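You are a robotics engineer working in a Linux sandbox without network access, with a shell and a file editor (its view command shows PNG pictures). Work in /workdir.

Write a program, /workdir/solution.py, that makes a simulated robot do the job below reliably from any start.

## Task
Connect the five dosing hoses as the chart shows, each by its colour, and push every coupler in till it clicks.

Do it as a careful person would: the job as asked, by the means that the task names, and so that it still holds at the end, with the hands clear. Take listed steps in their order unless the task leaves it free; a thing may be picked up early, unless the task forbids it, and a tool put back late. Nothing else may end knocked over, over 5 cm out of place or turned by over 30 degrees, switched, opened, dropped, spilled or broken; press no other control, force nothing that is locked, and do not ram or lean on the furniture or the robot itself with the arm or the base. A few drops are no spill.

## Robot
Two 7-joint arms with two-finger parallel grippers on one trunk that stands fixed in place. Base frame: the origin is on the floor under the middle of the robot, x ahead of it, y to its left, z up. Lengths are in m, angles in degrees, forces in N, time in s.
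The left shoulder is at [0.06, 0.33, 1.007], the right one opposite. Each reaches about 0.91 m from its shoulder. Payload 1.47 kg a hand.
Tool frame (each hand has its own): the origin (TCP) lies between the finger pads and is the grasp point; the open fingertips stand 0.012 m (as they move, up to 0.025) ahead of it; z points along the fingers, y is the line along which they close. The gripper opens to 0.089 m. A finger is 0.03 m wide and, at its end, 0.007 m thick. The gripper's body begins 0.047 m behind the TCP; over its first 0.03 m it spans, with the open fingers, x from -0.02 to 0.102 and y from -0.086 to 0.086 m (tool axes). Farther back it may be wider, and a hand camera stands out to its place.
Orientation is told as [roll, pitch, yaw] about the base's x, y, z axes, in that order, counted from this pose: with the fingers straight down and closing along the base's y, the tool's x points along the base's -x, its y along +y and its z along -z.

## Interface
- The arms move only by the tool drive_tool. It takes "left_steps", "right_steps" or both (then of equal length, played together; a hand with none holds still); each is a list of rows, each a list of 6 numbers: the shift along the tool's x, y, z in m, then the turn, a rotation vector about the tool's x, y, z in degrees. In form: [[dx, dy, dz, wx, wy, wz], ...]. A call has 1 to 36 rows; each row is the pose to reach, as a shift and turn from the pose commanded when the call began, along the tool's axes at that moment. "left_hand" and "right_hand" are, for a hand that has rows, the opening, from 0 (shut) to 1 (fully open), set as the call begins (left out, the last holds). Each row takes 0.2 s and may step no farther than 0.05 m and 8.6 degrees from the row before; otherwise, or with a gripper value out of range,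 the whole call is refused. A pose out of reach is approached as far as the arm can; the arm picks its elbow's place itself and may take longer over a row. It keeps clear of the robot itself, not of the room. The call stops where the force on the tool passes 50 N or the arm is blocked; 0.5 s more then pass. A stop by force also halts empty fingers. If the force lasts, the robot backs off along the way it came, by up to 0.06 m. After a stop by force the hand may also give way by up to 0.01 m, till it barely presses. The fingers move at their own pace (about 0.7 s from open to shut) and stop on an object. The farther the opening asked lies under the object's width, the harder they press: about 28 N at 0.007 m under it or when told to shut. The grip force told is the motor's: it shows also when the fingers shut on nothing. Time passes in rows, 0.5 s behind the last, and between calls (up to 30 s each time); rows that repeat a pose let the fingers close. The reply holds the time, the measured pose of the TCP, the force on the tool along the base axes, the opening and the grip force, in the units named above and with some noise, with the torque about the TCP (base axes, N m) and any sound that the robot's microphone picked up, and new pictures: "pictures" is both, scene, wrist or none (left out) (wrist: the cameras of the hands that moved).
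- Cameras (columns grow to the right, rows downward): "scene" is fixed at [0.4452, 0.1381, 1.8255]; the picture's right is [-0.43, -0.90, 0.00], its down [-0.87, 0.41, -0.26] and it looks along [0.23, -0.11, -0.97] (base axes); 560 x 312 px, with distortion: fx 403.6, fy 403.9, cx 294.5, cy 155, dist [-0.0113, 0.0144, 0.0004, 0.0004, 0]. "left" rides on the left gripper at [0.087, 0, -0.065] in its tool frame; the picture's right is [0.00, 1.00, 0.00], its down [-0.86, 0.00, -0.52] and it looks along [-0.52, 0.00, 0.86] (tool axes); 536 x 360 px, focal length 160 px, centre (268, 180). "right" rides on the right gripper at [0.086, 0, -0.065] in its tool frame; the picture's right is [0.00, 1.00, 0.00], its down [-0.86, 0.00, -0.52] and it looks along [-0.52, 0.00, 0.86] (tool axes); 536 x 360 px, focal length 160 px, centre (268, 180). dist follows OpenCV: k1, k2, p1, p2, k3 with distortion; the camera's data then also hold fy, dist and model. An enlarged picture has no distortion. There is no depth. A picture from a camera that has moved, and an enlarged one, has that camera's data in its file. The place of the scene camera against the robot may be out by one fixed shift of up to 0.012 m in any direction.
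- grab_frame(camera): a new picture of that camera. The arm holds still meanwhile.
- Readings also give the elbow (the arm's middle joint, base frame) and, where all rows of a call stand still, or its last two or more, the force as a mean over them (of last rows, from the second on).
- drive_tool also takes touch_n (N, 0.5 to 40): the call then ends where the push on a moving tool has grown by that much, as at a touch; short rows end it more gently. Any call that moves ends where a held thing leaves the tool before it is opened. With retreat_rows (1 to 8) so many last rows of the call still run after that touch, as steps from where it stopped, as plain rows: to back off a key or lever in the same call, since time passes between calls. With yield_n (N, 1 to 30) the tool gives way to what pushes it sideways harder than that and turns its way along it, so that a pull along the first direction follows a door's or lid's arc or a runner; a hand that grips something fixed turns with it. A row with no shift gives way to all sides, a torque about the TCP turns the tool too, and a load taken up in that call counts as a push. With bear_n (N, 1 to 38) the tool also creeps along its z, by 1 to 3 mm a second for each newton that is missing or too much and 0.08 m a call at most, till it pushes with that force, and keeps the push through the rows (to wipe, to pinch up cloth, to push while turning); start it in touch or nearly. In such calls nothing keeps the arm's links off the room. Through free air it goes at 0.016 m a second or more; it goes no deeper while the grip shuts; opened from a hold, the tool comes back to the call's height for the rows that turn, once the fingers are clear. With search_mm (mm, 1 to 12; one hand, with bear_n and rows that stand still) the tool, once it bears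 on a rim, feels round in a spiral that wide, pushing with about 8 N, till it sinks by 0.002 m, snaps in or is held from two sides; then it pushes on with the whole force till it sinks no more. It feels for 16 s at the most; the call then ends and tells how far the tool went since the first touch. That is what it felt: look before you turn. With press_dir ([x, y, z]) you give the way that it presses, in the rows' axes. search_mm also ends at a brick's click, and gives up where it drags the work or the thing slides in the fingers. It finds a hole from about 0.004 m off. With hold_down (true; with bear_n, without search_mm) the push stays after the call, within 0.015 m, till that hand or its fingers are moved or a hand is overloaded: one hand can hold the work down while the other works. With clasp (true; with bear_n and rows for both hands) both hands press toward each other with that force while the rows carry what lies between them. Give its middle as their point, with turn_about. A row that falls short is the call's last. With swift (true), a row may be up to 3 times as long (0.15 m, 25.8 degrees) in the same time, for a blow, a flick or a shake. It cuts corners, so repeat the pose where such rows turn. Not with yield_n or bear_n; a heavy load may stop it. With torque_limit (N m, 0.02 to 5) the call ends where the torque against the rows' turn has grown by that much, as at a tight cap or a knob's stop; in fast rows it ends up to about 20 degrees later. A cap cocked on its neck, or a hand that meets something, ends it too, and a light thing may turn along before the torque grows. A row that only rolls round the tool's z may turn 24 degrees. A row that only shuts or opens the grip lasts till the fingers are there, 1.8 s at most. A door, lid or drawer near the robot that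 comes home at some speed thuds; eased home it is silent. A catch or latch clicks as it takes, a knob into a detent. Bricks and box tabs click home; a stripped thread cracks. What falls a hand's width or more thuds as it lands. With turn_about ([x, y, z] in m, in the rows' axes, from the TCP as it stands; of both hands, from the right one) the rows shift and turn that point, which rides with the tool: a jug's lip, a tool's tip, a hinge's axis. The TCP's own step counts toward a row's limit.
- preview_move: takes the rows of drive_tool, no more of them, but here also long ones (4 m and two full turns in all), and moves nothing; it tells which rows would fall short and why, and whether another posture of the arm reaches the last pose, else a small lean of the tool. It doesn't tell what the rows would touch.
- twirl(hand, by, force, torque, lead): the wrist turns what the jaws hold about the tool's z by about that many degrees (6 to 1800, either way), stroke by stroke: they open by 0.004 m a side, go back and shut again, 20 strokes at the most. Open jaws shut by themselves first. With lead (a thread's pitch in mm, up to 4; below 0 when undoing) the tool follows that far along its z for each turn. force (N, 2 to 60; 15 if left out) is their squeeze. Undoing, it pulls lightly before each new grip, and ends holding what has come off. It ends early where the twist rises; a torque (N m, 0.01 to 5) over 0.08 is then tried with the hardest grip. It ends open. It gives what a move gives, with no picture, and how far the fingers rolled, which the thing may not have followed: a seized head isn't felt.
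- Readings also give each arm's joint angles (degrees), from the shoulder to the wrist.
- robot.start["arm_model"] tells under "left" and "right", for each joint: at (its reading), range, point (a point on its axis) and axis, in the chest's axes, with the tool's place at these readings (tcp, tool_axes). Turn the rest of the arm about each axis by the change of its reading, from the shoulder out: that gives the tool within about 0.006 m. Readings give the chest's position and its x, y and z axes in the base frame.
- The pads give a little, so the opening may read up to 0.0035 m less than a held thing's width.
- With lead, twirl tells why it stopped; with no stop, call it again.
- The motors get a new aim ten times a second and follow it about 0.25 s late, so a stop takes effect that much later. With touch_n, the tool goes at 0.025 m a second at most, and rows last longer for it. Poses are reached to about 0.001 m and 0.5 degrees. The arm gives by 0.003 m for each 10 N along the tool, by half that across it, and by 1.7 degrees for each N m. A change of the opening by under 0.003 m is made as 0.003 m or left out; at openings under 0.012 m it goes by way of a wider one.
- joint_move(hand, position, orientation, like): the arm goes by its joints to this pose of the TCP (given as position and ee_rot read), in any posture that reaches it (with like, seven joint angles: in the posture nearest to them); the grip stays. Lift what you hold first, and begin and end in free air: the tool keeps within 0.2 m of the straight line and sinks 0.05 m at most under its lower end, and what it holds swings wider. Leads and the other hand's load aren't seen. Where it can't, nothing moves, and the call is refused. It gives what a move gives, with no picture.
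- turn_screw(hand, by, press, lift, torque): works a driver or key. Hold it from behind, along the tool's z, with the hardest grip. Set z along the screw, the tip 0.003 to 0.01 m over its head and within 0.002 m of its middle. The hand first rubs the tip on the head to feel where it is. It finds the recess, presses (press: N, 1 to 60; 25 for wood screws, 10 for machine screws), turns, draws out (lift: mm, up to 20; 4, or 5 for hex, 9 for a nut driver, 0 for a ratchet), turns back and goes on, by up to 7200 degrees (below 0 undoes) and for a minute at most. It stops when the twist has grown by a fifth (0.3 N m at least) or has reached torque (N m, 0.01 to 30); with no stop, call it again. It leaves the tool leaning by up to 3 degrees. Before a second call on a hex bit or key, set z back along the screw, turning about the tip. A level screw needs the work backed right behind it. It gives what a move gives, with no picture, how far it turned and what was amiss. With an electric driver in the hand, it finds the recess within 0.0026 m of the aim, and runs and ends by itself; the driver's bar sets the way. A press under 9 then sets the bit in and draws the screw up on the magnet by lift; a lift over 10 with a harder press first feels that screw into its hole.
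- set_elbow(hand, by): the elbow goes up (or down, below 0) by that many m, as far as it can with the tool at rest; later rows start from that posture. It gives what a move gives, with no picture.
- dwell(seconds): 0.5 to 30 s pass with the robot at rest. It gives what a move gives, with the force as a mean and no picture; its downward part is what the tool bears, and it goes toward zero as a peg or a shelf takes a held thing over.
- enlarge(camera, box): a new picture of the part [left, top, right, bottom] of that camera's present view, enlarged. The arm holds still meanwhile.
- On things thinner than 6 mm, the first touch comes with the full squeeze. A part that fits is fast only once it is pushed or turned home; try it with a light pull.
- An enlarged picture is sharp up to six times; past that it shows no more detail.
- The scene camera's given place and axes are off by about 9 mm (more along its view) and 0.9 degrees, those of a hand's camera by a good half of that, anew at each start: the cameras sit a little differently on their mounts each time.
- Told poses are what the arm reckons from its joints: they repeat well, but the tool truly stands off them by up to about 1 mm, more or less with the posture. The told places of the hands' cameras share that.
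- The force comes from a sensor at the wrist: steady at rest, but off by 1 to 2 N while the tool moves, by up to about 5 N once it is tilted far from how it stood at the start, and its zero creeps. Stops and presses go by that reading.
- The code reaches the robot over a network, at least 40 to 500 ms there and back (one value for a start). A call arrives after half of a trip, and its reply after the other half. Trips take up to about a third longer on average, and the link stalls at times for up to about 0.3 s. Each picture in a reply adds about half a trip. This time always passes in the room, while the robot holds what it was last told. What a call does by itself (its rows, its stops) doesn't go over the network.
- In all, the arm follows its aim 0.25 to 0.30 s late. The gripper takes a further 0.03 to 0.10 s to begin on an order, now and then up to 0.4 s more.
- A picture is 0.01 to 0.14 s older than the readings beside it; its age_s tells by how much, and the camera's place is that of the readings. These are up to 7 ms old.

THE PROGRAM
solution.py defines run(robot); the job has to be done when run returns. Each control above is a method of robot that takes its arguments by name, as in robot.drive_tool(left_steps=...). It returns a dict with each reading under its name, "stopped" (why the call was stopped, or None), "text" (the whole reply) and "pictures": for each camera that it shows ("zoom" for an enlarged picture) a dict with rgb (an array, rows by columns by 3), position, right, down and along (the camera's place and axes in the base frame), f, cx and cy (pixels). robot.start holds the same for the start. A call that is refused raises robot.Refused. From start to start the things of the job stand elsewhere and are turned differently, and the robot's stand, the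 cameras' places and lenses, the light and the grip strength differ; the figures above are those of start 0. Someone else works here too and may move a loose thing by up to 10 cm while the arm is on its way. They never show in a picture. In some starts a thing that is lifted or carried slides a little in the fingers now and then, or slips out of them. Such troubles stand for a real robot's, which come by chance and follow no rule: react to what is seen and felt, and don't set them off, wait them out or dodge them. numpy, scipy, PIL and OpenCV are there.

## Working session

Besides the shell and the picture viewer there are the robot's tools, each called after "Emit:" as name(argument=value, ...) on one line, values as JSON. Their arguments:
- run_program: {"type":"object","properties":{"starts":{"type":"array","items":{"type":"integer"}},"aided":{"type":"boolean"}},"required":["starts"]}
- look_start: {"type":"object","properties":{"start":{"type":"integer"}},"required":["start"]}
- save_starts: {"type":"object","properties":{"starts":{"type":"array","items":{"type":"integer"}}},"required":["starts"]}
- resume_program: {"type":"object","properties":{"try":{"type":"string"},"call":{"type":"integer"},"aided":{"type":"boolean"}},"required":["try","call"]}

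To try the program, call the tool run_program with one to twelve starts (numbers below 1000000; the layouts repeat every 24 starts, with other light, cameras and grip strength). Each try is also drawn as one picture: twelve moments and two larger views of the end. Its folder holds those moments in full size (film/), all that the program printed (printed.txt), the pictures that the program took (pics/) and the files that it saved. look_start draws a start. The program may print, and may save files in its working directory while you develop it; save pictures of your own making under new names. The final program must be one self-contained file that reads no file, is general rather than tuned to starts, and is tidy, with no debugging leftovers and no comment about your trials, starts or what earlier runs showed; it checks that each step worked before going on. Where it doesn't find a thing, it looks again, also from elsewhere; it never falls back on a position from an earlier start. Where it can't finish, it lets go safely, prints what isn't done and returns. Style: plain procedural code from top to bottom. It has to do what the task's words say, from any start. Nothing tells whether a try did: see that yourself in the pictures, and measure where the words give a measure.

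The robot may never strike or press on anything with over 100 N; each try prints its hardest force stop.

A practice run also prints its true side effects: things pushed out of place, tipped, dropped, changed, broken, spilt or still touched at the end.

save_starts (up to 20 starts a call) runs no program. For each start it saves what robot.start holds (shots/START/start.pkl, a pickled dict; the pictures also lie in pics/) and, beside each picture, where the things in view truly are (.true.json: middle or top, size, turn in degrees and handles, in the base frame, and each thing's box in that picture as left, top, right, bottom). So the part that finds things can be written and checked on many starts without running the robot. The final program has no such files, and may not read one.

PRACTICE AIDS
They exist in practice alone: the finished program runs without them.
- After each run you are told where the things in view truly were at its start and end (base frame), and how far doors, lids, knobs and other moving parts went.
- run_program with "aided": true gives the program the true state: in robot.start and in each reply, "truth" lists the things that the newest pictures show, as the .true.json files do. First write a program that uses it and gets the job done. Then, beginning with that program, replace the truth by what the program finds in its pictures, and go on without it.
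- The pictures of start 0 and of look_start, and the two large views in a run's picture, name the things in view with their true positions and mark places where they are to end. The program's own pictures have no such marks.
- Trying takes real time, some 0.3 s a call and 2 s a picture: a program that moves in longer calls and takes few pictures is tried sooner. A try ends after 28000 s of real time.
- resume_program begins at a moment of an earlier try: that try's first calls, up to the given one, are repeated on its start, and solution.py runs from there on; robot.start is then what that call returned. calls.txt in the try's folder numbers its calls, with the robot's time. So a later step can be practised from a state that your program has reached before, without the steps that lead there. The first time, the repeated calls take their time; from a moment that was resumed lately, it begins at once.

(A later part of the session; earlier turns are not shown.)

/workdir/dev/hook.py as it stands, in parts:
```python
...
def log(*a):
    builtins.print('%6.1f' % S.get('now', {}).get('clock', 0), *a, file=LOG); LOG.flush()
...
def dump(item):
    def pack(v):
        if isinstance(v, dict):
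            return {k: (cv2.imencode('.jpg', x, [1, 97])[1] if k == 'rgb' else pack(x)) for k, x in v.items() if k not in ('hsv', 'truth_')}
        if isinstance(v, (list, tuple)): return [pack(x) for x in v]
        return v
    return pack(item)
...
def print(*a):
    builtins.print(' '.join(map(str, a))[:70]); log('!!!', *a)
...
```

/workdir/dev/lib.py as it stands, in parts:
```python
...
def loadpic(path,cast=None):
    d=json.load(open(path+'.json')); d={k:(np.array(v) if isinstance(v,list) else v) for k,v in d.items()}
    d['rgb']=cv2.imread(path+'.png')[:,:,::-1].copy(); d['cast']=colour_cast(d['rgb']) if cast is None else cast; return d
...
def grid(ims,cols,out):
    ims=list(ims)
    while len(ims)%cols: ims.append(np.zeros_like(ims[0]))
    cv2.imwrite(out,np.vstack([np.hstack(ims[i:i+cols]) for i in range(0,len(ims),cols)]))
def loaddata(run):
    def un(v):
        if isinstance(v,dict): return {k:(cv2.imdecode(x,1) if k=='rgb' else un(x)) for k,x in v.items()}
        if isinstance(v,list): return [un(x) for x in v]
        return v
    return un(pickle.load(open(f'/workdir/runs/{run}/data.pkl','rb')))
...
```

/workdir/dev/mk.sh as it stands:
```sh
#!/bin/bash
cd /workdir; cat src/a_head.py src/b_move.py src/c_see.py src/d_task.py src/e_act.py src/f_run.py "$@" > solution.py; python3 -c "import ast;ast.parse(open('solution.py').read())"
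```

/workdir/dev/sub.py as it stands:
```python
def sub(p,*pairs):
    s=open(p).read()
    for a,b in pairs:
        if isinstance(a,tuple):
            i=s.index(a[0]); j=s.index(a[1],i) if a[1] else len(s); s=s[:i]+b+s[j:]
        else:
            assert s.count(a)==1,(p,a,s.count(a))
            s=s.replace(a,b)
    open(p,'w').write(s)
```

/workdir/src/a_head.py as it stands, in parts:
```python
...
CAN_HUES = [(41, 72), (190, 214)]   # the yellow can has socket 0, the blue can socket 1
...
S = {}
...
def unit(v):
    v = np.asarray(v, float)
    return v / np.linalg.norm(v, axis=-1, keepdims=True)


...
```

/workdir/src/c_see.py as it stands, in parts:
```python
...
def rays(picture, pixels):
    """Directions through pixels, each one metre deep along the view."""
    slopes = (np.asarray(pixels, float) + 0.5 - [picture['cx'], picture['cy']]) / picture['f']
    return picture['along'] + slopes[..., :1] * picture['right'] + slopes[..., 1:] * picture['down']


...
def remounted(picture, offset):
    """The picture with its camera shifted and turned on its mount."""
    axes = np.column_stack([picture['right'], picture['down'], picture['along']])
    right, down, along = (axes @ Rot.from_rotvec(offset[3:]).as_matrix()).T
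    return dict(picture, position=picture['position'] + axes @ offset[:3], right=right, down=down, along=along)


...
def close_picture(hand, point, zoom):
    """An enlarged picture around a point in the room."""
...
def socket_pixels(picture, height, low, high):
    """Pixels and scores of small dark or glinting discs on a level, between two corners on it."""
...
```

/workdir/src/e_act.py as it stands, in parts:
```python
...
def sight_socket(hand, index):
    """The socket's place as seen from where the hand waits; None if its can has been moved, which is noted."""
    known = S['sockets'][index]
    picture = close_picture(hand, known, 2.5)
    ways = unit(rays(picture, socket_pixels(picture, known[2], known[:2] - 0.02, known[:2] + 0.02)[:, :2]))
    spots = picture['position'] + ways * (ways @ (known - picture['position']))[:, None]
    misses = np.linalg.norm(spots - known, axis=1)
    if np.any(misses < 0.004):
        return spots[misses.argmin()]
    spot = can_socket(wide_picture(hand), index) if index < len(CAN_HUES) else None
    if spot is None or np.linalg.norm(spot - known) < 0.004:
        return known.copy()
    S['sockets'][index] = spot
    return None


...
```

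```bash
cd /workdir; cat > dev/t66.py <<'EOF'
exec(open('/workdir/dev/lib.py').read())
import re,collections
rows=[]
for f in sorted(glob.glob('runs/02[1-9]*/log.txt')):
    if '023_start67' in f: continue
    run=f.split('/')[1]; L=open(f).read().split('\n')
    files=sorted(x for x in glob.glob(f'/workdir/runs/{run}/pics/*.json') if not x.split('/')[-1].startswith('000') and 'true' not in x)
    l=[x for x in L if ' survey ' in x][0]
    M=dict(zip('lr',np.array([[float(x) for x in k.split(',')] for k in re.findall(r'array\(\[(.*?)\]\)',l)[:2]])))
    n=0; zoom=None
    for l in L:
        m=re.search(r'#\d+ (drive|joint) (\w) ',l)
        if m: h=m.group(2)
        if 'grab_frame' in l or ' enlarge ' in l:
            if ' enlarge ' in l: zoom=n
            n+=1
        m=re.search(r' socket (\d) \[(.*?)\] \[(.*?)\]',l)
        if m and zoom<len(files):
            known=np.array(m.group(2).split(),float)-np.array(m.group(3).split(),float)/1000
            p=remounted(loadpic(files[zoom][:-5]),M[h])
            c=socket_pixels(p,known[2],known[:2]-0.02,known[:2]+0.02)
            ways=unit(rays(p,c[:,:2])); spots=p['position']+ways*(ways@(known-p['position']))[:,None]
            d=np.linalg.norm(spots-known,axis=1); o=np.argsort(d)
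            rows.append((run,l.split()[0],int(m.group(1)),np.round(d[o]*1000,1).tolist(),np.round(c[o,2],2).tolist(),files[zoom]))
print(len(rows),collections.Counter(len(r[3]) for r in rows))
for r in rows:
    if not r[3] or r[3][0]>3 or (len(r[3])>1 and r[3][1]<9): print(r[:5])
pickle.dump(rows,open('/tmp/rows.pkl','wb'))
EOF
python3 dev/t66.py
```

```text
265 Counter({1: 242, 0: 23})
('021_start17', '387.7', 1, [], [])
('021_start17', '501.9', 7, [], [])
('021_start4', '937.3', 0, [17.0], [0.62])
('022_start10', '158.5', 2, [], [])
('022_start14', '187.0', 0, [], [])
('022_start14', '532.6', 3, [], [])
('022_start18', '330.8', 0, [], [])
('022_start27', '331.9', 0, [], [])
('022_start27', '583.2', 7, [], [])
('022_start4', '233.8', 2, [], [])
('022_start44', '208.2', 1, [], [])
('022_start44', '341.5', 0, [], [])
('022_start47', '333.1', 0, [], [])
('022_start6', '165.2', 0, [], [])
('022_start7', '187.2', 0, [], [])
('022_start8', '209.1', 0, [], [])
('022_start9', '191.5', 0, [], [])
('023_start48', '175.5', 0, [], [])
('023_start49', '179.5', 0, [], [])
('023_start59', '396.4', 0, [], [])
('023_start60', '167.0', 0, [], [])
('023_start61', '188.7', 0, [], [])
('023_start65', '79.3', 9, [4.6], [0.65])
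('023_start65', '132.1', 8, [5.0], [0.64])
('023_start65', '447.5', 7, [4.6], [0.61])
('023_start65', '564.5', 5, [5.0], [0.8])
('023_start65', '662.5', 6, [5.0], [0.53])
('023_start70', '191.6', 0, [], [])
('023_start70', '325.5', 4, [], [])
```

```bash
cd /workdir; cat > /tmp/p.py <<'EOF'
import sys; sys.path.insert(0,'dev')
from sub import sub
sub('src/e_act.py',('''    known = S['sockets'][index]
    picture = close_picture(hand, known, 2.5)''','''    known, on_can = S['sockets'][index], index < len(CAN_HUES)
    picture = close_picture(hand, known, 2.5)'''),
('if np.any(misses < 0.004):','if np.any(misses < (0.004 if on_can else 0.008)):'),
('index) if index < len(CAN_HUES) else None\n    if spot is None','index) if on_can else None\n    if spot is None'))
EOF
python3 /tmp/p.py; dev/mk.sh dev/hook.py
```

```text
(no output)
```

Emit:
run_program(starts=[67,75,76,78,79,80,81,82,86,87,90,92], aided=true)

```text
start 67: the program ran to its end; ended at 574 s after 379 calls; force stops 0; side effects: none; picture: runs/024_start67/film.png
truly, at the start (base frame, m): blue dosing hose middle [0.613, -0.006, 0.744]; blue coupler middle [0.602, 0.257, 0.748], turned -27.0 degrees; blue coupler middle [0.623, -0.268, 0.748], turned -25.0 degrees; green dosing hose middle [0.659, -0.297, 0.744]; green coupler middle [0.641, -0.151, 0.748], turned -20.0 degrees; green coupler middle [0.676, -0.444, 0.748], turned -5.0 degrees; red dosing hose middle [0.6, -0.221, 0.744]; red coupler middle [0.584, -0.008, 0.748], turned 8.0 degrees; red coupler middle [0.616, -0.433, 0.748], turned 4.0 degrees; yellow dosing hose middle [0.645, 0.216, 0.744]; yellow coupler middle [0.639, 0.449, 0.748], turned 15.0 degrees; yellow coupler middle [0.652, -0.017, 0.748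], turned 31.0 degrees; purple dosing hose middle [0.562, 0.281, 0.744]; purple coupler middle [0.556, 0.454, 0.748], turned -15.0 degrees; purple coupler middle [0.567, 0.108, 0.748], turned -14.0 degrees; rinse aid jerrycan middle [0.75, 0.258, 0.823], turned -89.0 degrees
truly, at the end (base frame, m): blue dosing hose middle [0.728, 0.091, 0.981]; blue coupler middle [0.707, 0.256, 0.909], turned -6.0 degrees; blue coupler middle [0.727, -0.034, 0.823], turned 160.0 degrees; green dosing hose middle [0.735, -0.366, 0.891]; green coupler middle [0.73, -0.328, 0.798], turned 23.0 degrees; green coupler middle [0.73, -0.415, 0.823], turned -159.0 degrees; red dosing hose middle [0.733, -0.091, 0.899]; red coupler middle [0.726, 0.054, 0.823], turned -17.0 degrees; red coupler middle [0.73, -0.222, 0.798], turned 119.0 degrees; yellow dosing hose middle [0.75, 0.244, 0.965]; yellow coupler middle [0.764, 0.396, 0.909], turned 5.0 degrees; yellow coupler middle [0.727, 0.126, 0.823], turned 149.0 degrees; purple dosing hose middle [0.733, -0.196, 0.896]; purple coupler middle [0.726, -0.106, 0.823], turned 43.0 degrees; purple coupler middle [0.73, -0.275, 0.798], turned -175.0 degrees
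truly, parts that move: cutlery polisher stop button slides from 0 (shut) to 4 (open) mm: -0 at the start, -0 to -0 on the way, -0 at the end
All five hoses are connected.

start 75: the program ran to its end; ended at 861 s after 582 calls; force stops 0; side effects: none; picture: runs/024_start75/film.png
truly, at the start (base frame, m): blue dosing hose middle [0.646, 0.041, 0.744]; blue coupler middle [0.61, 0.301, 0.748], turned 11.0 degrees; blue coupler middle [0.68, -0.219, 0.748], turned 161.0 degrees; green dosing hose middle [0.664, -0.189, 0.744]; green coupler middle [0.653, -0.041, 0.748], turned 52.0 degrees; green coupler middle [0.675, -0.337, 0.748], turned 31.0 degrees; red dosing hose middle [0.572, -0.107, 0.744]; red coupler middle [0.584, 0.106, 0.748], turned 1.0 degrees; red coupler middle [0.562, -0.32, 0.748], turned -2.0 degrees; yellow dosing hose middle [0.635, 0.274, 0.744]; yellow coupler middle [0.615, 0.505, 0.748], turned 24.0 degrees; yellow coupler middle [0.671, 0.043, 0.748], turned 59.0 degrees; purple dosing hose middle [0.565, 0.363, 0.744]; purple coupler middle [0.563, 0.535, 0.748], turned -16.0 degrees; purple coupler middle [0.568, 0.19, 0.748], turned -15.0 degrees
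truly, at the end (base frame, m): blue dosing hose middle [0.753, 0.189, 0.977]; blue coupler middle [0.75, 0.363, 0.909], turned -15.0 degrees; blue coupler middle [0.726, 0.066, 0.823], turned 120.0 degrees; green dosing hose middle [0.735, -0.265, 0.891]; green coupler middle [0.73, -0.228, 0.798], turned 35.0 degrees; green coupler middle [0.73, -0.315, 0.823], turned -179.0 degrees; red dosing hose middle [0.733, 0.009, 0.899]; red coupler middle [0.726, 0.154, 0.823], turned -10.0 degrees; red coupler middle [0.73, -0.122, 0.798], turned 105.0 degrees; yellow dosing hose middle [0.73, 0.345, 0.965]; yellow coupler middle [0.723, 0.498, 0.909], turned 9.0 degrees; yellow coupler middle [0.727, 0.226, 0.823], turned 132.0 degrees; purple dosing hose middle [0.73, -0.094, 0.895]; purple coupler middle [0.726, -0.006, 0.823], turned 109.0 degrees; purple coupler middle [0.73, -0.175, 0.798], turned -176.0 degrees; cutlery polisher stop button middle [0.564, 0.72, 0.77], slid to -0.0 (shut 0.0, open 0.004)
truly, parts that move: cutlery polisher stop button slides from 0 (shut) to 4 (open) mm: -0 at the start, -0 to -0 on the way, -0 at the end
blue hose: the fingers missed the blue coupler
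blue hose: the fingers have no room at the blue coupler
blue hose: the fingers have no room at the blue coupler
blue hose: the fingers have no room at the blue coupler
blue hose: the fingers have no room at the blue coupler
blue hose: the fingers have no room at the blue coupler
blue hose: the fingers have no room at the blue coupler
blue hose: the fingers have no room at the blue coupler
yellow hose: the yellow coupler no longer lies where it was
All five hoses are connected.

start 76: the program ran to its end; ended at 633 s after 398 calls; force stops 0; side effects: none; picture: runs/024_start76/film.png
truly, at the start (base frame, m): blue dosing hose middle [0.607, -0.004, 0.744]; blue coupler middle [0.595, 0.259, 0.748], turned -27.0 degrees; blue coupler middle [0.618, -0.266, 0.748], turned -25.0 degrees; green dosing hose middle [0.665, -0.31, 0.744]; green coupler middle [0.655, -0.162, 0.748], turned -23.0 degrees; green coupler middle [0.675, -0.457, 0.748], turned -8.0 degrees; red dosing hose middle [0.585, -0.258, 0.744]; red coupler middle [0.586, -0.045, 0.748], turned 3.0 degrees; red coupler middle [0.584, -0.471, 0.748], turned -1.0 degrees; yellow dosing hose middle [0.644, 0.157, 0.744]; yellow coupler middle [0.653, 0.39, 0.748], turned 11.0 degrees; yellow coupler middle [0.634, -0.076, 0.748], turned 27.0 degrees; purple dosing hose middle [0.574, 0.226, 0.744]; purple coupler middle [0.572, 0.399, 0.748], turned -16.0 degrees; purple coupler middle [0.576, 0.053, 0.748], turned -15.0 degrees; rinse aid jerrycan middle [0.757, 0.209, 0.823], turned -97.0 degrees
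truly, at the end (base frame, m): blue dosing hose middle [0.735, 0.046, 0.979]; blue coupler middle [0.716, 0.214, 0.909], turned 6.0 degrees; blue coupler middle [0.727, -0.084, 0.823], turned 164.0 degrees; green dosing hose middle [0.732, -0.416, 0.891]; green coupler middle [0.73, -0.378, 0.798], turned 23.0 degrees; green coupler middle [0.73, -0.466, 0.823], turned -160.0 degrees; red dosing hose middle [0.734, -0.141, 0.899]; red coupler middle [0.726, 0.004, 0.823], turned -16.0 degrees; red coupler middle [0.73, -0.272, 0.798], turned 119.0 degrees; yellow dosing hose middle [0.748, 0.204, 0.965]; yellow coupler middle [0.75, 0.353, 0.909], turned 31.0 degrees; yellow coupler middle [0.726, 0.076, 0.823], turned -126.0 degrees; purple dosing hose middle [0.733, -0.246, 0.896]; purple coupler middle [0.726, -0.156, 0.823], turned 40.0 degrees; purple coupler middle [0.73, -0.325, 0.798], turned -179.0 degrees; cutlery polisher stop button middle [0.564, 0.57, 0.77], slid to -0.0 (shut 0.0, open 0.004)
truly, parts that move: cutlery polisher stop button slides from 0 (shut) to 4 (open) mm: -0 at the start, -0 to -0 on the way, -0 at the end
All five hoses are connected.

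start 78: the program ran to its end; ended at 645 s after 405 calls; force stops 0; side effects: none; picture: runs/024_start78/film.png
truly, at the start (base frame, m): blue dosing hose middle [0.6, 0.049, 0.744]; blue coupler middle [0.599, 0.312, 0.748], turned -29.0 degrees; blue coupler middle [0.6, -0.214, 0.748], turned -27.0 degrees; green dosing hose middle [0.662, -0.295, 0.744]; green coupler middle [0.664, -0.147, 0.748], turned -28.0 degrees; green coupler middle [0.658, -0.443, 0.748], turned -13.0 degrees; red dosing hose middle [0.572, -0.2, 0.744]; red coupler middle [0.561, 0.012, 0.748], turned 6.0 degrees; red coupler middle [0.584, -0.413, 0.748], turned 3.0 degrees; yellow dosing hose middle [0.646, 0.23, 0.744]; yellow coupler middle [0.635, 0.463, 0.748], turned 16.0 degrees; yellow coupler middle [0.658, -0.003, 0.748], turned 32.0 degrees; purple dosing hose middle [0.571, 0.276, 0.744]; purple coupler middle [0.584, 0.448, 0.748], turned -21.0 degrees; purple coupler middle [0.559, 0.103, 0.748], turned -20.0 degrees; rinse aid jerrycan middle [0.743, 0.246, 0.823], turned -84.0 degrees
truly, at the end (base frame, m): blue dosing hose middle [0.723, 0.08, 0.984]; blue coupler middle [0.702, 0.241, 0.909], turned -33.0 degrees; blue coupler middle [0.726, -0.034, 0.823], turned 170.0 degrees; green dosing hose middle [0.733, -0.366, 0.891]; green coupler middle [0.73, -0.328, 0.798], turned 29.0 degrees; green coupler middle [0.73, -0.416, 0.823], turned -156.0 degrees; red dosing hose middle [0.733, -0.091, 0.899]; red coupler middle [0.726, 0.053, 0.823], turned -28.0 degrees; red coupler middle [0.73, -0.222, 0.798], turned 124.0 degrees; yellow dosing hose middle [0.727, 0.245, 0.966]; yellow coupler middle [0.72, 0.397, 0.909], turned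 -21.0 degrees; yellow coupler middle [0.726, 0.126, 0.823], turned 166.0 degrees; purple dosing hose middle [0.732, -0.196, 0.896]; purple coupler middle [0.726, -0.106, 0.823], turned 45.0 degrees; purple coupler middle [0.73, -0.275, 0.798], turned -175.0 degrees; cutlery polisher stop button middle [0.564, 0.62, 0.77], slid to -0.0 (shut 0.0, open 0.004)
truly, parts that move: cutlery polisher stop button slides from 0 (shut) to 4 (open) mm: -0 at the start, -0 to -0 on the way, -0 at the end
All five hoses are connected.

start 79: the program ran to its end; ended at 568 s after 374 calls; force stops 0; side effects: none; picture: runs/024_start79/film.png
truly, at the start (base frame, m): blue dosing hose middle [0.615, 0.029, 0.744]; blue coupler middle [0.604, 0.292, 0.748], turned -27.0 degrees; blue coupler middle [0.624, -0.233, 0.748], turned -25.0 degrees; green dosing hose middle [0.664, -0.241, 0.744]; green coupler middle [0.656, -0.093, 0.748], turned -24.0 degrees; green coupler middle [0.671, -0.389, 0.748], turned -9.0 degrees; red dosing hose middle [0.571, -0.148, 0.744]; red coupler middle [0.566, 0.065, 0.748], turned 5.0 degrees; red coupler middle [0.575, -0.361, 0.748], turned 1.0 degrees; yellow dosing hose middle [0.643, 0.217, 0.744]; yellow coupler middle [0.628, 0.449, 0.748], turned 17.0 degrees; yellow coupler middle [0.658, -0.016, 0.748], turned 33.0 degrees; purple dosing hose middle [0.562, 0.334, 0.744]; purple coupler middle [0.56, 0.507, 0.748], turned -16.0 degrees; purple coupler middle [0.564, 0.161, 0.748], turned -15.0 degrees; rinse aid jerrycan middle [0.734, 0.32, 0.823], turned -91.0 degrees
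truly, at the end (base frame, m): blue dosing hose middle [0.719, 0.148, 0.978]; blue coupler middle [0.692, 0.321, 0.909], turned -25.0 degrees; blue coupler middle [0.727, 0.016, 0.823], turned 130.0 degrees; green dosing hose middle [0.735, -0.315, 0.891]; green coupler middle [0.73, -0.278, 0.798], turned 35.0 degrees; green coupler middle [0.73, -0.365, 0.823], turned -158.0 degrees; red dosing hose middle [0.731, -0.041, 0.899]; red coupler middle [0.726, 0.104, 0.823], turned -15.0 degrees; red coupler middle [0.73, -0.172, 0.798], turned 115.0 degrees; yellow dosing hose middle [0.751, 0.297, 0.964]; yellow coupler middle [0.768, 0.451, 0.909], turned -4.0 degrees; yellow coupler middle [0.727, 0.176, 0.823], turned 148.0 degrees; purple dosing hose middle [0.732, -0.146, 0.896]; purple coupler middle [0.726, -0.056, 0.823], turned 45.0 degrees; purple coupler middle [0.73, -0.225, 0.798], turned -152.0 degrees
truly, parts that move: cutlery polisher stop button slides from 0 (shut) to 4 (open) mm: -0 at the start, -0 to -0 on the way, -0 at the end
All five hoses are connected.

start 80: the program ran to its end; ended at 664 s after 432 calls; force stops 0; side effects: none; picture: runs/024_start80/film.png
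truly, at the start (base frame, m): blue dosing hose middle [0.61, -0.13, 0.744]; blue coupler middle [0.599, 0.133, 0.748], turned -27.0 degrees; blue coupler middle [0.62, -0.392, 0.748], turned -25.0 degrees; green dosing hose middle [0.631, -0.389, 0.744]; green coupler middle [0.639, -0.241, 0.748], turned -31.0 degrees; green coupler middle [0.621, -0.537, 0.748], turned -16.0 degrees; red dosing hose middle [0.574, -0.307, 0.744]; red coupler middle [0.566, -0.094, 0.748], turned 5.0 degrees; red coupler middle [0.582, -0.519, 0.748], turned 2.0 degrees; yellow dosing hose middle [0.641, 0.098, 0.744]; yellow coupler middle [0.635, 0.331, 0.748], turned 15.0 degrees; yellow coupler middle [0.649, -0.135, 0.748], turned 29.0 degrees; purple dosing hose middle [0.582, 0.159, 0.744]; purple coupler middle [0.589, 0.332, 0.748], turned -19.0 degrees; purple coupler middle [0.577, -0.013, 0.748], turned -18.0 degrees
truly, at the end (base frame, m): blue dosing hose middle [0.725, -0.006, 0.98]; blue coupler middle [0.713, 0.163, 0.909], turned -36.0 degrees; blue coupler middle [0.726, -0.134, 0.823], turned 160.0 degrees; green dosing hose middle [0.734, -0.466, 0.891]; green coupler middle [0.73, -0.428, 0.798], turned 26.0 degrees; green coupler middle [0.73, -0.515, 0.823], turned 171.0 degrees; red dosing hose middle [0.729, -0.19, 0.899]; red coupler middle [0.726, -0.046, 0.823], turned 15.0 degrees; red coupler middle [0.73, -0.322, 0.798], turned 85.0 degrees; yellow dosing hose middle [0.726, 0.143, 0.967]; yellow coupler middle [0.714, 0.293, 0.909], turned -1.0 degrees; yellow coupler middle [0.727, 0.026, 0.823], turned 152.0 degrees; purple dosing hose middle [0.734, -0.296, 0.895]; purple coupler middle [0.726, -0.206, 0.823], turned 42.0 degrees; purple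 coupler middle [0.73, -0.375, 0.798], turned 175.0 degrees; cutlery polisher stop button middle [0.564, 0.52, 0.77], slid to -0.0 (shut 0.0, open 0.004)
truly, parts that move: cutlery polisher stop button slides from 0 (shut) to 4 (open) mm: -0 at the start, -0 to -0 on the way, -0 at the end
blue hose: the fingers met something beside the blue coupler
All five hoses are connected.

start 81: the program ran to its end; ended at 557 s after 383 calls; force stops 0; side effects: none; picture: runs/024_start81/film.png
truly, at the start (base frame, m): blue dosing hose middle [0.618, 0.107, 0.744]; blue coupler middle [0.614, 0.37, 0.748], turned 1.0 degrees; blue coupler middle [0.62, -0.156, 0.748], turned -25.0 degrees; green dosing hose middle [0.662, -0.19, 0.744]; green coupler middle [0.659, -0.042, 0.748], turned -26.0 degrees; green coupler middle [0.663, -0.338, 0.748], turned -11.0 degrees; red dosing hose middle [0.599, -0.093, 0.744]; red coupler middle [0.574, 0.119, 0.748], turned 10.0 degrees; red coupler middle [0.624, -0.304, 0.748], turned 7.0 degrees; yellow dosing hose middle [0.629, 0.309, 0.744]; yellow coupler middle [0.629, 0.542, 0.748], turned 7.0 degrees; yellow coupler middle [0.631, 0.076, 0.748], turned 26.0 degrees; purple dosing hose middle [0.574, 0.392, 0.744]; purple coupler middle [0.583, 0.564, 0.748], turned -20.0 degrees; purple coupler middle [0.565, 0.219, 0.748], turned -19.0 degrees
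truly, at the end (base frame, m): blue dosing hose middle [0.74, 0.195, 0.979]; blue coupler middle [0.733, 0.365, 0.909], turned -1.0 degrees; blue coupler middle [0.726, 0.066, 0.823], turned 109.0 degrees; green dosing hose middle [0.734, -0.266, 0.891]; green coupler middle [0.73, -0.228, 0.798], turned 27.0 degrees; green coupler middle [0.73, -0.316, 0.823], turned -163.0 degrees; red dosing hose middle [0.732, 0.009, 0.899]; red coupler middle [0.726, 0.154, 0.823], turned -11.0 degrees; red coupler middle [0.73, -0.122, 0.798], turned 132.0 degrees; yellow dosing hose middle [0.736, 0.35, 0.964]; yellow coupler middle [0.721, 0.505, 0.909], turned -12.0 degrees; yellow coupler middle [0.726, 0.226, 0.823], turned 171.0 degrees; purple dosing hose middle [0.731, -0.096, 0.895]; purple coupler middle [0.726, -0.006, 0.823], turned 49.0 degrees; purple coupler middle [0.73, -0.175, 0.798], turned -170.0 degrees; cutlery polisher stop button middle [0.564, 0.72, 0.77], slid to -0.0 (shut 0.0, open 0.004)
truly, parts that move: cutlery polisher stop button slides from 0 (shut) to 4 (open) mm: -0 at the start, -0 to -0 on the way, -0 at the end
All five hoses are connected.

start 82: the program ran to its end; ended at 1035 s after 750 calls; force stops 0; side effects: none; picture: runs/024_start82/film.png
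truly, at the start (base frame, m): blue dosing hose middle [0.604, 0.009, 0.744]; blue coupler middle [0.608, 0.273, 0.748], turned -81.0 degrees; blue coupler middle [0.599, -0.253, 0.748], turned -23.0 degrees; green dosing hose middle [0.647, -0.255, 0.744]; green coupler middle [0.657, -0.108, 0.748], turned -31.0 degrees; green coupler middle [0.636, -0.403, 0.748], turned -16.0 degrees; red dosing hose middle [0.578, -0.21, 0.744]; red coupler middle [0.578, 0.003, 0.748], turned -7.0 degrees; red coupler middle [0.578, -0.423, 0.748], turned -11.0 degrees; yellow dosing hose middle [0.659, 0.197, 0.744]; yellow coupler middle [0.676, 0.43, 0.748], turned 9.0 degrees; yellow coupler middle [0.642, -0.035, 0.748], turned 23.0 degrees; purple dosing hose middle [0.594, 0.247, 0.744]; purple coupler middle [0.61, 0.419, 0.748], turned -23.0 degrees; purple coupler middle [0.578, 0.075, 0.748], turned -22.0 degrees
truly, at the end (base frame, m): blue dosing hose middle [0.736, 0.1, 0.985]; blue coupler middle [0.737, 0.249, 0.909], turned -77.0 degrees; blue coupler middle [0.726, -0.034, 0.823], turned 14.0 degrees; green dosing hose middle [0.735, -0.366, 0.891]; green coupler middle [0.73, -0.328, 0.798], turned 30.0 degrees; green coupler middle [0.73, -0.416, 0.823], turned 175.0 degrees; red dosing hose middle [0.733, -0.092, 0.899]; red coupler middle [0.726, 0.054, 0.823], turned -49.0 degrees; red coupler middle [0.73, -0.222, 0.798], turned 135.0 degrees; yellow dosing hose middle [0.772, 0.25, 0.951]; yellow coupler middle [0.745, 0.391, 0.909], turned 34.0 degrees; yellow coupler middle [0.726, 0.126, 0.823], turned -171.0 degrees; purple dosing hose middle [0.738, -0.195, 0.895]; purple coupler middle [0.727, -0.106, 0.823], turned 45.0 degrees; purple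 coupler middle [0.73, -0.275, 0.798], turned -179.0 degrees
truly, parts that move: cutlery polisher stop button slides from 0 (shut) to 4 (open) mm: -0 at the start, -0 to -0 on the way, -0 at the end
blue hose: the left hand met something: stopped in row 5 (left hand): 
blue hose: no loose blue coupler was found
blue hose: the blue coupler does not sit in the fingers as it should
blue hose: no loose blue coupler was found
purple hose: the fingers met something beside the purple coupler
All five hoses are connected.

start 86: the program ran to its end; ended at 540 s after 361 calls; force stops 0; side effects: none; picture: runs/024_start86/film.png
truly, at the start (base frame, m): blue dosing hose middle [0.619, -0.158, 0.744]; blue coupler middle [0.619, 0.105, 0.748], turned -30.0 degrees; blue coupler middle [0.618, -0.421, 0.748], turned -27.0 degrees; green dosing hose middle [0.648, -0.372, 0.744]; green coupler middle [0.662, -0.225, 0.748], turned -33.0 degrees; green coupler middle [0.634, -0.52, 0.748], turned -18.0 degrees; red dosing hose middle [0.576, -0.301, 0.744]; red coupler middle [0.571, -0.088, 0.748], turned 5.0 degrees; red coupler middle [0.582, -0.514, 0.748], turned 1.0 degrees; yellow dosing hose middle [0.645, 0.104, 0.744]; yellow coupler middle [0.652, 0.337, 0.748], turned 12.0 degrees; yellow coupler middle [0.639, -0.129, 0.748], turned 28.0 degrees; purple dosing hose middle [0.586, 0.17, 0.744]; purple coupler middle [0.593, 0.343, 0.748], turned -19.0 degrees; purple coupler middle [0.578, -0.003, 0.748], turned -18.0 degrees
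truly, at the end (base frame, m): blue dosing hose middle [0.727, -0.003, 0.979]; blue coupler middle [0.714, 0.17, 0.909], turned -36.0 degrees; blue coupler middle [0.726, -0.134, 0.823], turned 160.0 degrees; green dosing hose middle [0.735, -0.466, 0.891]; green coupler middle [0.731, -0.428, 0.798], turned 25.0 degrees; green coupler middle [0.73, -0.516, 0.823], turned 171.0 degrees; red dosing hose middle [0.729, -0.19, 0.899]; red coupler middle [0.726, -0.046, 0.823], turned 13.0 degrees; red coupler middle [0.73, -0.322, 0.798], turned 107.0 degrees; yellow dosing hose middle [0.737, 0.143, 0.967]; yellow coupler middle [0.74, 0.294, 0.909], turned -29.0 degrees; yellow coupler middle [0.726, 0.026, 0.823], turned 175.0 degrees; purple dosing hose middle [0.735, -0.296, 0.895]; purple coupler middle [0.726, -0.206, 0.823], turned 41.0 degrees; purple coupler middle [0.73, -0.375, 0.798], turned 175.0 degrees; cutlery polisher stop button middle [0.564, 0.52, 0.77], slid to -0.0 (shut 0.0, open 0.004)
truly, parts that move: cutlery polisher stop button slides from 0 (shut) to 4 (open) mm: -0 at the start, -0 to -0 on the way, -0 at the end
All five hoses are connected.

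start 87: the program ran to its end; ended at 862 s after 504 calls; force stops 0; side effects: none; picture: runs/024_start87/film.png
truly, at the start (base frame, m): blue dosing hose middle [0.613, -0.104, 0.744]; blue coupler middle [0.617, 0.16, 0.748], turned -30.0 degrees; blue coupler middle [0.608, -0.366, 0.748], turned -28.0 degrees; green dosing hose middle [0.661, -0.396, 0.744]; green coupler middle [0.645, -0.249, 0.748], turned -21.0 degrees; green coupler middle [0.676, -0.543, 0.748], turned -6.0 degrees; red dosing hose middle [0.589, -0.318, 0.744]; red coupler middle [0.588, -0.105, 0.748], turned 3.0 degrees; red coupler middle [0.59, -0.531, 0.748], turned 0.0 degrees; yellow dosing hose middle [0.644, 0.108, 0.744]; yellow coupler middle [0.642, 0.341, 0.748], turned 14.0 degrees; yellow coupler middle [0.646, -0.125, 0.748], turned 30.0 degrees; purple dosing hose middle [0.582, 0.185, 0.744]; purple coupler middle [0.601, 0.357, 0.748], turned -23.0 degrees; purple coupler middle [0.563, 0.013, 0.748], turned -22.0 degrees
truly, at the end (base frame, m): blue dosing hose middle [0.73, -0.012, 0.981]; blue coupler middle [0.709, 0.153, 0.909], turned -16.0 degrees; blue coupler middle [0.726, -0.134, 0.823], turned 147.0 degrees; green dosing hose middle [0.735, -0.466, 0.891]; green coupler middle [0.73, -0.428, 0.798], turned 26.0 degrees; red dosing hose middle [0.733, -0.19, 0.899]; red coupler middle [0.726, -0.046, 0.823], turned 15.0 degrees; red coupler middle [0.73, -0.322, 0.798], turned 89.0 degrees; yellow dosing hose middle [0.728, 0.148, 0.965]; yellow coupler middle [0.719, 0.301, 0.909], turned 0.0 degrees; yellow coupler middle [0.726, 0.026, 0.823], turned 162.0 degrees; purple dosing hose middle [0.731, -0.297, 0.896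]; purple coupler middle [0.726, -0.206, 0.823], turned 42.0 degrees; purple coupler middle [0.73, -0.375, 0.798], turned 180.0 degrees; cutlery polisher lid middle [0.754, 0.658, 0.889], turned to -0.0 degrees (shut 0.0, open 97.0)
truly, parts that move: cutlery polisher stop button slides from 0 (shut) to 4 (open) mm: -0 at the start, -0 to -0 on the way, -0 at the end; cutlery polisher lid turns from 0 (shut) to 97 (open) degrees: -0 at the start, -0 to -0 on the way, -0 at the end
blue hose: the fingers met something beside the blue coupler
blue hose: the coupler did not come up with the fingers
All five hoses are connected.

start 90: the program ran to its end; ended at 664 s after 445 calls; force stops 0; side effects: none; picture: runs/024_start90/film.png
truly, at the start (base frame, m): blue dosing hose middle [0.617, 0.032, 0.744]; blue coupler middle [0.619, 0.295, 0.748], turned -30.0 degrees; blue coupler middle [0.613, -0.231, 0.748], turned -28.0 degrees; green dosing hose middle [0.653, -0.211, 0.744]; green coupler middle [0.644, -0.063, 0.748], turned -24.0 degrees; green coupler middle [0.66, -0.359, 0.748], turned -9.0 degrees; red dosing hose middle [0.568, -0.181, 0.744]; red coupler middle [0.578, 0.032, 0.748], turned 1.0 degrees; red coupler middle [0.559, -0.394, 0.748], turned -3.0 degrees; yellow dosing hose middle [0.651, 0.24, 0.744]; yellow coupler middle [0.644, 0.473, 0.748], turned 15.0 degrees; yellow coupler middle [0.658, 0.007, 0.748], turned 31.0 degrees; purple dosing hose middle [0.567, 0.299, 0.744]; purple coupler middle [0.569, 0.472, 0.748], turned -17.0 degrees; purple coupler middle [0.567, 0.126, 0.748], turned -16.0 degrees; rinse aid jerrycan middle [0.744, 0.29, 0.823], turned -85.0 degrees
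truly, at the end (base frame, m): blue dosing hose middle [0.724, 0.127, 0.984]; blue coupler middle [0.703, 0.287, 0.909], turned -34.0 degrees; blue coupler middle [0.727, 0.016, 0.823], turned 131.0 degrees; green dosing hose middle [0.734, -0.315, 0.891]; green coupler middle [0.73, -0.278, 0.798], turned 34.0 degrees; green coupler middle [0.73, -0.366, 0.823], turned -153.0 degrees; red dosing hose middle [0.731, -0.041, 0.899]; red coupler middle [0.726, 0.104, 0.823], turned -16.0 degrees; red coupler middle [0.73, -0.172, 0.798], turned 126.0 degrees; yellow dosing hose middle [0.73, 0.293, 0.967]; yellow coupler middle [0.725, 0.443, 0.909], turned 3.0 degrees; yellow coupler middle [0.727, 0.176, 0.823], turned 130.0 degrees; purple dosing hose middle [0.731, -0.146, 0.896]; purple coupler middle [0.726, -0.056, 0.823], turned 49.0 degrees; purple coupler middle [0.73, -0.225, 0.798], turned -156.0 degrees; cutlery polisher stop button middle [0.564, 0.67, 0.77], slid to -0.0 (shut 0.0, open 0.004)
truly, parts that move: cutlery polisher stop button slides from 0 (shut) to 4 (open) mm: -0 at the start, -0 to -0 on the way, -0 at the end
All five hoses are connected.

start 92: the program ran to its end; ended at 758 s after 434 calls; force stops 0; side effects: none; picture: runs/024_start92/film.png
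truly, at the start (base frame, m): blue dosing hose middle [0.669, -0.003, 0.744]; blue coupler middle [0.667, 0.26, 0.748], turned -29.0 degrees; blue coupler middle [0.671, -0.266, 0.748], turned -27.0 degrees; green dosing hose middle [0.662, -0.305, 0.744]; green coupler middle [0.647, -0.157, 0.748], turned -22.0 degrees; green coupler middle [0.676, -0.452, 0.748], turned -7.0 degrees; red dosing hose middle [0.584, -0.262, 0.744]; red coupler middle [0.579, -0.049, 0.748], turned 5.0 degrees; red coupler middle [0.589, -0.475, 0.748], turned 1.0 degrees; yellow dosing hose middle [0.64, 0.154, 0.744]; yellow coupler middle [0.645, 0.386, 0.748], turned 12.0 degrees; yellow coupler middle [0.635, -0.08, 0.748], turned 28.0 degrees; purple dosing hose middle [0.559, 0.236, 0.744]; purple coupler middle [0.556, 0.409, 0.748], turned -16.0 degrees; purple coupler middle [0.562, 0.063, 0.748], turned -15.0 degrees
truly, at the end (base frame, m): blue dosing hose middle [0.744, 0.05, 0.977]; blue coupler middle [0.741, 0.224, 0.909], turned -6.0 degrees; blue coupler middle [0.726, -0.084, 0.823], turned 137.0 degrees; green dosing hose middle [0.733, -0.415, 0.891]; green coupler middle [0.73, -0.378, 0.798], turned 24.0 degrees; green coupler middle [0.73, -0.465, 0.823], turned -161.0 degrees; red dosing hose middle [0.733, -0.14, 0.899]; red coupler middle [0.726, 0.004, 0.823], turned -20.0 degrees; red coupler middle [0.73, -0.272, 0.798], turned 155.0 degrees; yellow dosing hose middle [0.746, 0.196, 0.965]; yellow coupler middle [0.766, 0.348, 0.909], turned -1.0 degrees; yellow coupler middle [0.726, 0.076, 0.823], turned 135.0 degrees; purple dosing hose middle [0.732, -0.246, 0.896]; purple coupler middle [0.726, -0.156, 0.823], turned 40.0 degrees; purple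 coupler middle [0.73, -0.325, 0.798], turned 179.0 degrees; cutlery polisher stop button middle [0.564, 0.57, 0.77], slid to -0.0 (shut 0.0, open 0.004)
truly, parts that move: cutlery polisher stop button slides from 0 (shut) to 4 (open) mm: -0 at the start, -0 to -0 on the way, -0 at the end
All five hoses are connected.
```

```bash
cd /workdir; grep "=== END\|!!!\|measure\|put down\|  grip .*depth\| holds " runs/024_start75/log.txt | cut -c1-150 | awk '$1>200' | head -75
```

```text
 216.6   holds 0.0 True
 219.3 === END blue [1, 8, 9] [[0.61, 0.301, 0.748], [0.706, -0.015, 0.76]]
 226.3   measure blue [ 0.6704 -0.0104  0.7507] [-0.09 -0.93 -0.36] edges 34 match 0.88 err [-1.6 -0.4 -2.3] tilt 69/69
 226.3   grip left 0.009 cost 5.15 depth -0.002 lean 22 z [ 0.69 -0.21 -0.69]
 226.3   grip right 0.009 cost 5.81 depth -0.002 lean 22 z [ 0.69 -0.21 -0.69]
 226.3   grip left 0.009 cost 5.06 depth -0.002 lean -0 z [ 0.53  0.26 -0.81]
 226.3   grip right 0.009 cost 5.27 depth -0.002 lean -0 z [ 0.53  0.26 -0.81]
 244.7 !!! blue hose: the fingers missed the blue coupler
 244.7 === END blue [1, 8, 9] [[0.61, 0.301, 0.748], [0.67, -0.01, 0.751]]
 249.8   measure blue [ 0.6751 -0.012   0.7515] [-0.04 -0.93 -0.36] edges 35 match 0.87 err [-1.9 -1.  -1.5] tilt 69/69
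 249.8 !!! blue hose: the fingers have no room at the blue coupler
 249.8 === END blue [1, 8, 9] [[0.61, 0.301, 0.748], [0.675, -0.012, 0.751]]
 258.7   measure blue [ 0.675  -0.0118  0.7518] [-0.04 -0.93 -0.37] edges 33 match 0.88 err [-2.  -0.8 -1.2] tilt 69/69
 258.7 !!! blue hose: the fingers have no room at the blue coupler
 258.7 === END blue [1, 8, 9] [[0.61, 0.301, 0.748], [0.675, -0.012, 0.752]]
 266.1   measure blue [ 0.6755 -0.012   0.751 ] [-0.04 -0.93 -0.36] edges 32 match 0.88 err [-1.5 -1.  -2. ] tilt 69/69
 266.1 !!! blue hose: the fingers have no room at the blue coupler
 266.1 === END blue [1, 8, 9] [[0.61, 0.301, 0.748], [0.676, -0.012, 0.751]]
 276.8   measure blue [ 0.6757 -0.0118  0.7509] [-0.04 -0.93 -0.37] edges 26 match 0.88 err [-1.3 -0.8 -2.1] tilt 69/69
 276.8 !!! blue hose: the fingers have no room at the blue coupler
 276.8 === END blue [1, 8, 9] [[0.61, 0.301, 0.748], [0.676, -0.012, 0.751]]
 285.7   measure blue [ 0.6753 -0.0119  0.751 ] [-0.04 -0.93 -0.37] edges 26 match 0.87 err [-1.7 -0.9 -2. ] tilt 69/69
 285.7 !!! blue hose: the fingers have no room at the blue coupler
 285.7 === END blue [1, 8, 9] [[0.61, 0.301, 0.748], [0.675, -0.012, 0.751]]
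 292.3   measure blue [ 0.6752 -0.012   0.7514] [-0.04 -0.93 -0.36] edges 32 match 0.87 err [-1.8 -1.  -1.6] tilt 69/69
 292.3 !!! blue hose: the fingers have no room at the blue coupler
 292.3 === END blue [1, 8, 9] [[0.61, 0.301, 0.748], [0.675, -0.012, 0.751]]
 303.6   measure blue [ 0.6752 -0.0119  0.7513] [-0.04 -0.93 -0.37] edges 24 match 0.88 err [-1.8 -0.9 -1.7] tilt 68/69
 303.6 !!! blue hose: the fingers have no room at the blue coupler
 303.6 === END yellow [1, 8, 9] [[0.615, 0.502, 0.749], [0.671, 0.044, 0.751]]
 317.1   measure yellow [0.615  0.5053 0.7457] [-0.05  1.    0.04] edges 27 match 0.87 err [-0.   0.3 -2.3] tilt 93/90
 317.1   grip left 0.009 cost 0.95 depth 0.007 lean 3 z [-0.    0.05 -1.  ]
 357.4   holds -0.3 True
 360.1 === END yellow [0, 1, 8, 9] [[0.615, 0.505, 0.748], [0.685, 0.167, 0.76]]
 365.4   measure yellow [0.6755 0.1896 0.7584] [-0.1  -0.75 -0.65] edges 35 match 0.83 err [-0.5 -0.4 -1.6] tilt 49/49
 365.4   grip left 0.009 cost 4.06 depth -0.001 lean 16 z [ 0.87 -0.06 -0.49]
 365.4   grip right 0.009 cost 5.08 depth -0.001 lean 22 z [ 0.85 -0.19 -0.48]
 365.4   grip left 0.009 cost 3.95 depth 0.000 lean 0 z [ 0.86  0.27 -0.43]
 365.4   grip right 0.009 cost 4.67 depth -0.001 lean 0 z [ 0.81  0.32 -0.49]
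 400.0   put down at [0.6197 0.1896 0.7606]
 400.0 === END yellow [0, 1, 8, 9] [[0.615, 0.505, 0.748], [0.62, 0.19, 0.761]]
 405.1   measure yellow [0.6251 0.1944 0.7605] [0.34 0.68 0.65] edges 31 match 0.79 err [-0.9  2.4  3.5] tilt 130/56
 405.1   grip left 0.009 cost 1.95 depth 0.005 lean 3 z [ 0.31  0.62 -0.73]
 405.1   grip right 0.009 cost 4.12 depth 0.005 lean 3 z [ 0.31  0.62 -0.73]
 410.5 !!! yellow hose: the yellow coupler no longer lies where it was
 410.5 === END yellow [0, 1, 8, 9] [[0.615, 0.505, 0.748], [0.625, 0.194, 0.76]]
 414.2   measure yellow [0.6247 0.1922 0.7563] [-0.41 -0.72 -0.56] edges 41 match 0.88 err [-1.3  0.2 -0.7] tilt 56/56
 414.2   grip left 0.009 cost 0.70 depth 0.009 lean -0 z [ 0.35  0.44 -0.83]
 414.2   grip right 0.009 cost 0.63 depth 0.009 lean 10 z [ 0.35  0.26 -0.9 ]
 441.3   put down at [0.6297 0.1922 0.7589]
 441.3 === END yellow [0, 1, 8, 9] [[0.615, 0.505, 0.748], [0.63, 0.192, 0.759]]
 449.8   measure yellow [0.6273 0.192  0.7563] [-0.39 -0.75 -0.54] edges 34 match 0.87 err [-1.7 -1.  -0.7] tilt 57/56
 449.8   grip left 0.045 cost 0.23 depth 0.009 lean 0 z [ 0.89 -0.16 -0.42]
 449.8   grip left 0.06 cost 0.23 depth 0.009 lean 0 z [ 0.89 -0.16 -0.42]
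 449.8   grip left 0.075 cost 0.23 depth 0.009 lean -0 z [ 0.87 -0.11 -0.48]
 449.8   grip right 0.045 cost 0.33 depth 0.009 lean 0 z [ 0.33  0.43 -0.84]
 449.8   grip right 0.06 cost 0.33 depth 0.009 lean 0 z [ 0.33  0.43 -0.84]
 449.8   grip right 0.075 cost 0.34 depth 0.009 lean -0 z [ 0.54  0.29 -0.79]
 475.9   put down at [0.6347 0.192  0.7587]
 475.9 === END yellow [0, 1, 8, 9] [[0.615, 0.505, 0.748], [0.635, 0.192, 0.759]]
 481.3   measure yellow [0.6364 0.1881 0.7562] [-0.38 -0.74 -0.55] edges 36 match 0.87 err [-1.6 -0.9 -0.8] tilt 57/56
 481.3   grip left 0.009 cost 0.39 depth 0.008 lean 16 z [ 0.58 -0.07 -0.81]
 481.3   grip right 0.009 cost 0.82 depth 0.009 lean 16 z [ 0.28  0.18 -0.94]
 513.8   holds 0.0 True
 516.4 === END red [0, 1, 2, 8, 9] [[0.583, 0.102, 0.75], [0.561, -0.319, 0.749]]
 520.4   measure red [0.5825 0.1058 0.7466] [0.05 1.   0.  ] edges 30 match 0.90 err [-1.5 -0.2 -1.4] tilt 90/90
 520.4   grip left 0.009 cost 1.03 depth 0.005 lean 10 z [ 0.01  0.17 -0.98]
 520.4   grip right 0.009 cost 1.29 depth 0.005 lean 10 z [ 0.01  0.17 -0.98]
 553.5   holds 0.2 True
 556.2 === END red [0, 1, 2, 3, 8, 9] [[0.583, 0.106, 0.748], [0.627, -0.13, 0.76]]
 565.5   measure red [ 0.6219 -0.1423  0.7546] [-0.38 -0.76 -0.53] edges 33 match 0.83 err [ 0.9 -1.3 -1.4] tilt 58/58
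 565.5   grip left 0.009 cost 1.35 depth 0.009 lean 16 z [ 0.27  0.16 -0.95]
 565.5   grip right 0.009 cost 0.44 depth 0.009 lean 16 z [ 0.27  0.16 -0.95]
 612.5   holds -1.2 True
 615.2 === END purple [0, 1, 2, 3, 6, 8, 9] [[0.562, 0.533, 0.748], [0.569, 0.191, 0.752]]
```

```bash
cd /workdir; grep "=== END\|!!!\|measure\|put down\|  grip .*depth\| holds " runs/024_start75/log.txt | cut -c1-150 | awk '$1>700' | head -30; python3 - <<'EOF'
exec(open('/workdir/dev/lib.py').read())
D=loaddata('024_start75')
L=[d for d in D if d['kind']=='look' and d['colour']=='blue']
print([round(d['clock']) for d in L])
a=[d for d in L if 245<d['clock']<252][0]; b=[d for d in L if d['clock']>700][0]
grid([cv2.resize(p['rgb'][:,:,::-1],None,fx=1.3,fy=1.3) for d in (a,b) for p in (d['wide'][0],d['close'][0])],2,'v/s75.png')
print(a['state']['foot'],a['state']['sockets'][:2])
EOF
```

```text
 749.2   holds -1.2 True
 780.2 === END blue [0, 1, 2, 3, 5, 6, 7, 8, 9] [[0.61, 0.301, 0.748], [0.675, -0.012, 0.751]]
 785.9   measure blue [ 0.6292 -0.0113  0.7518] [-0.43 -0.83 -0.34] edges 30 match 0.90 err [-1.8 -0.3 -0.2] tilt 70/69
 785.9   grip left 0.009 cost 0.44 depth 0.009 lean 16 z [ 0.25 -0.06 -0.97]
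 785.9   grip right 0.009 cost 0.54 depth 0.009 lean 16 z [ 0.18 -0.02 -0.98]
 823.8   holds -0.1 True
 860.9 !!! All five hoses are connected.
[178, 226, 250, 259, 266, 277, 286, 292, 304, 786, 835, 839, 843, 846, 855, 858]
[ 0.7297 -0.3155  0.7401] [[0.7224 0.4965 0.8961]
 [0.7497 0.3626 0.8961]]
```

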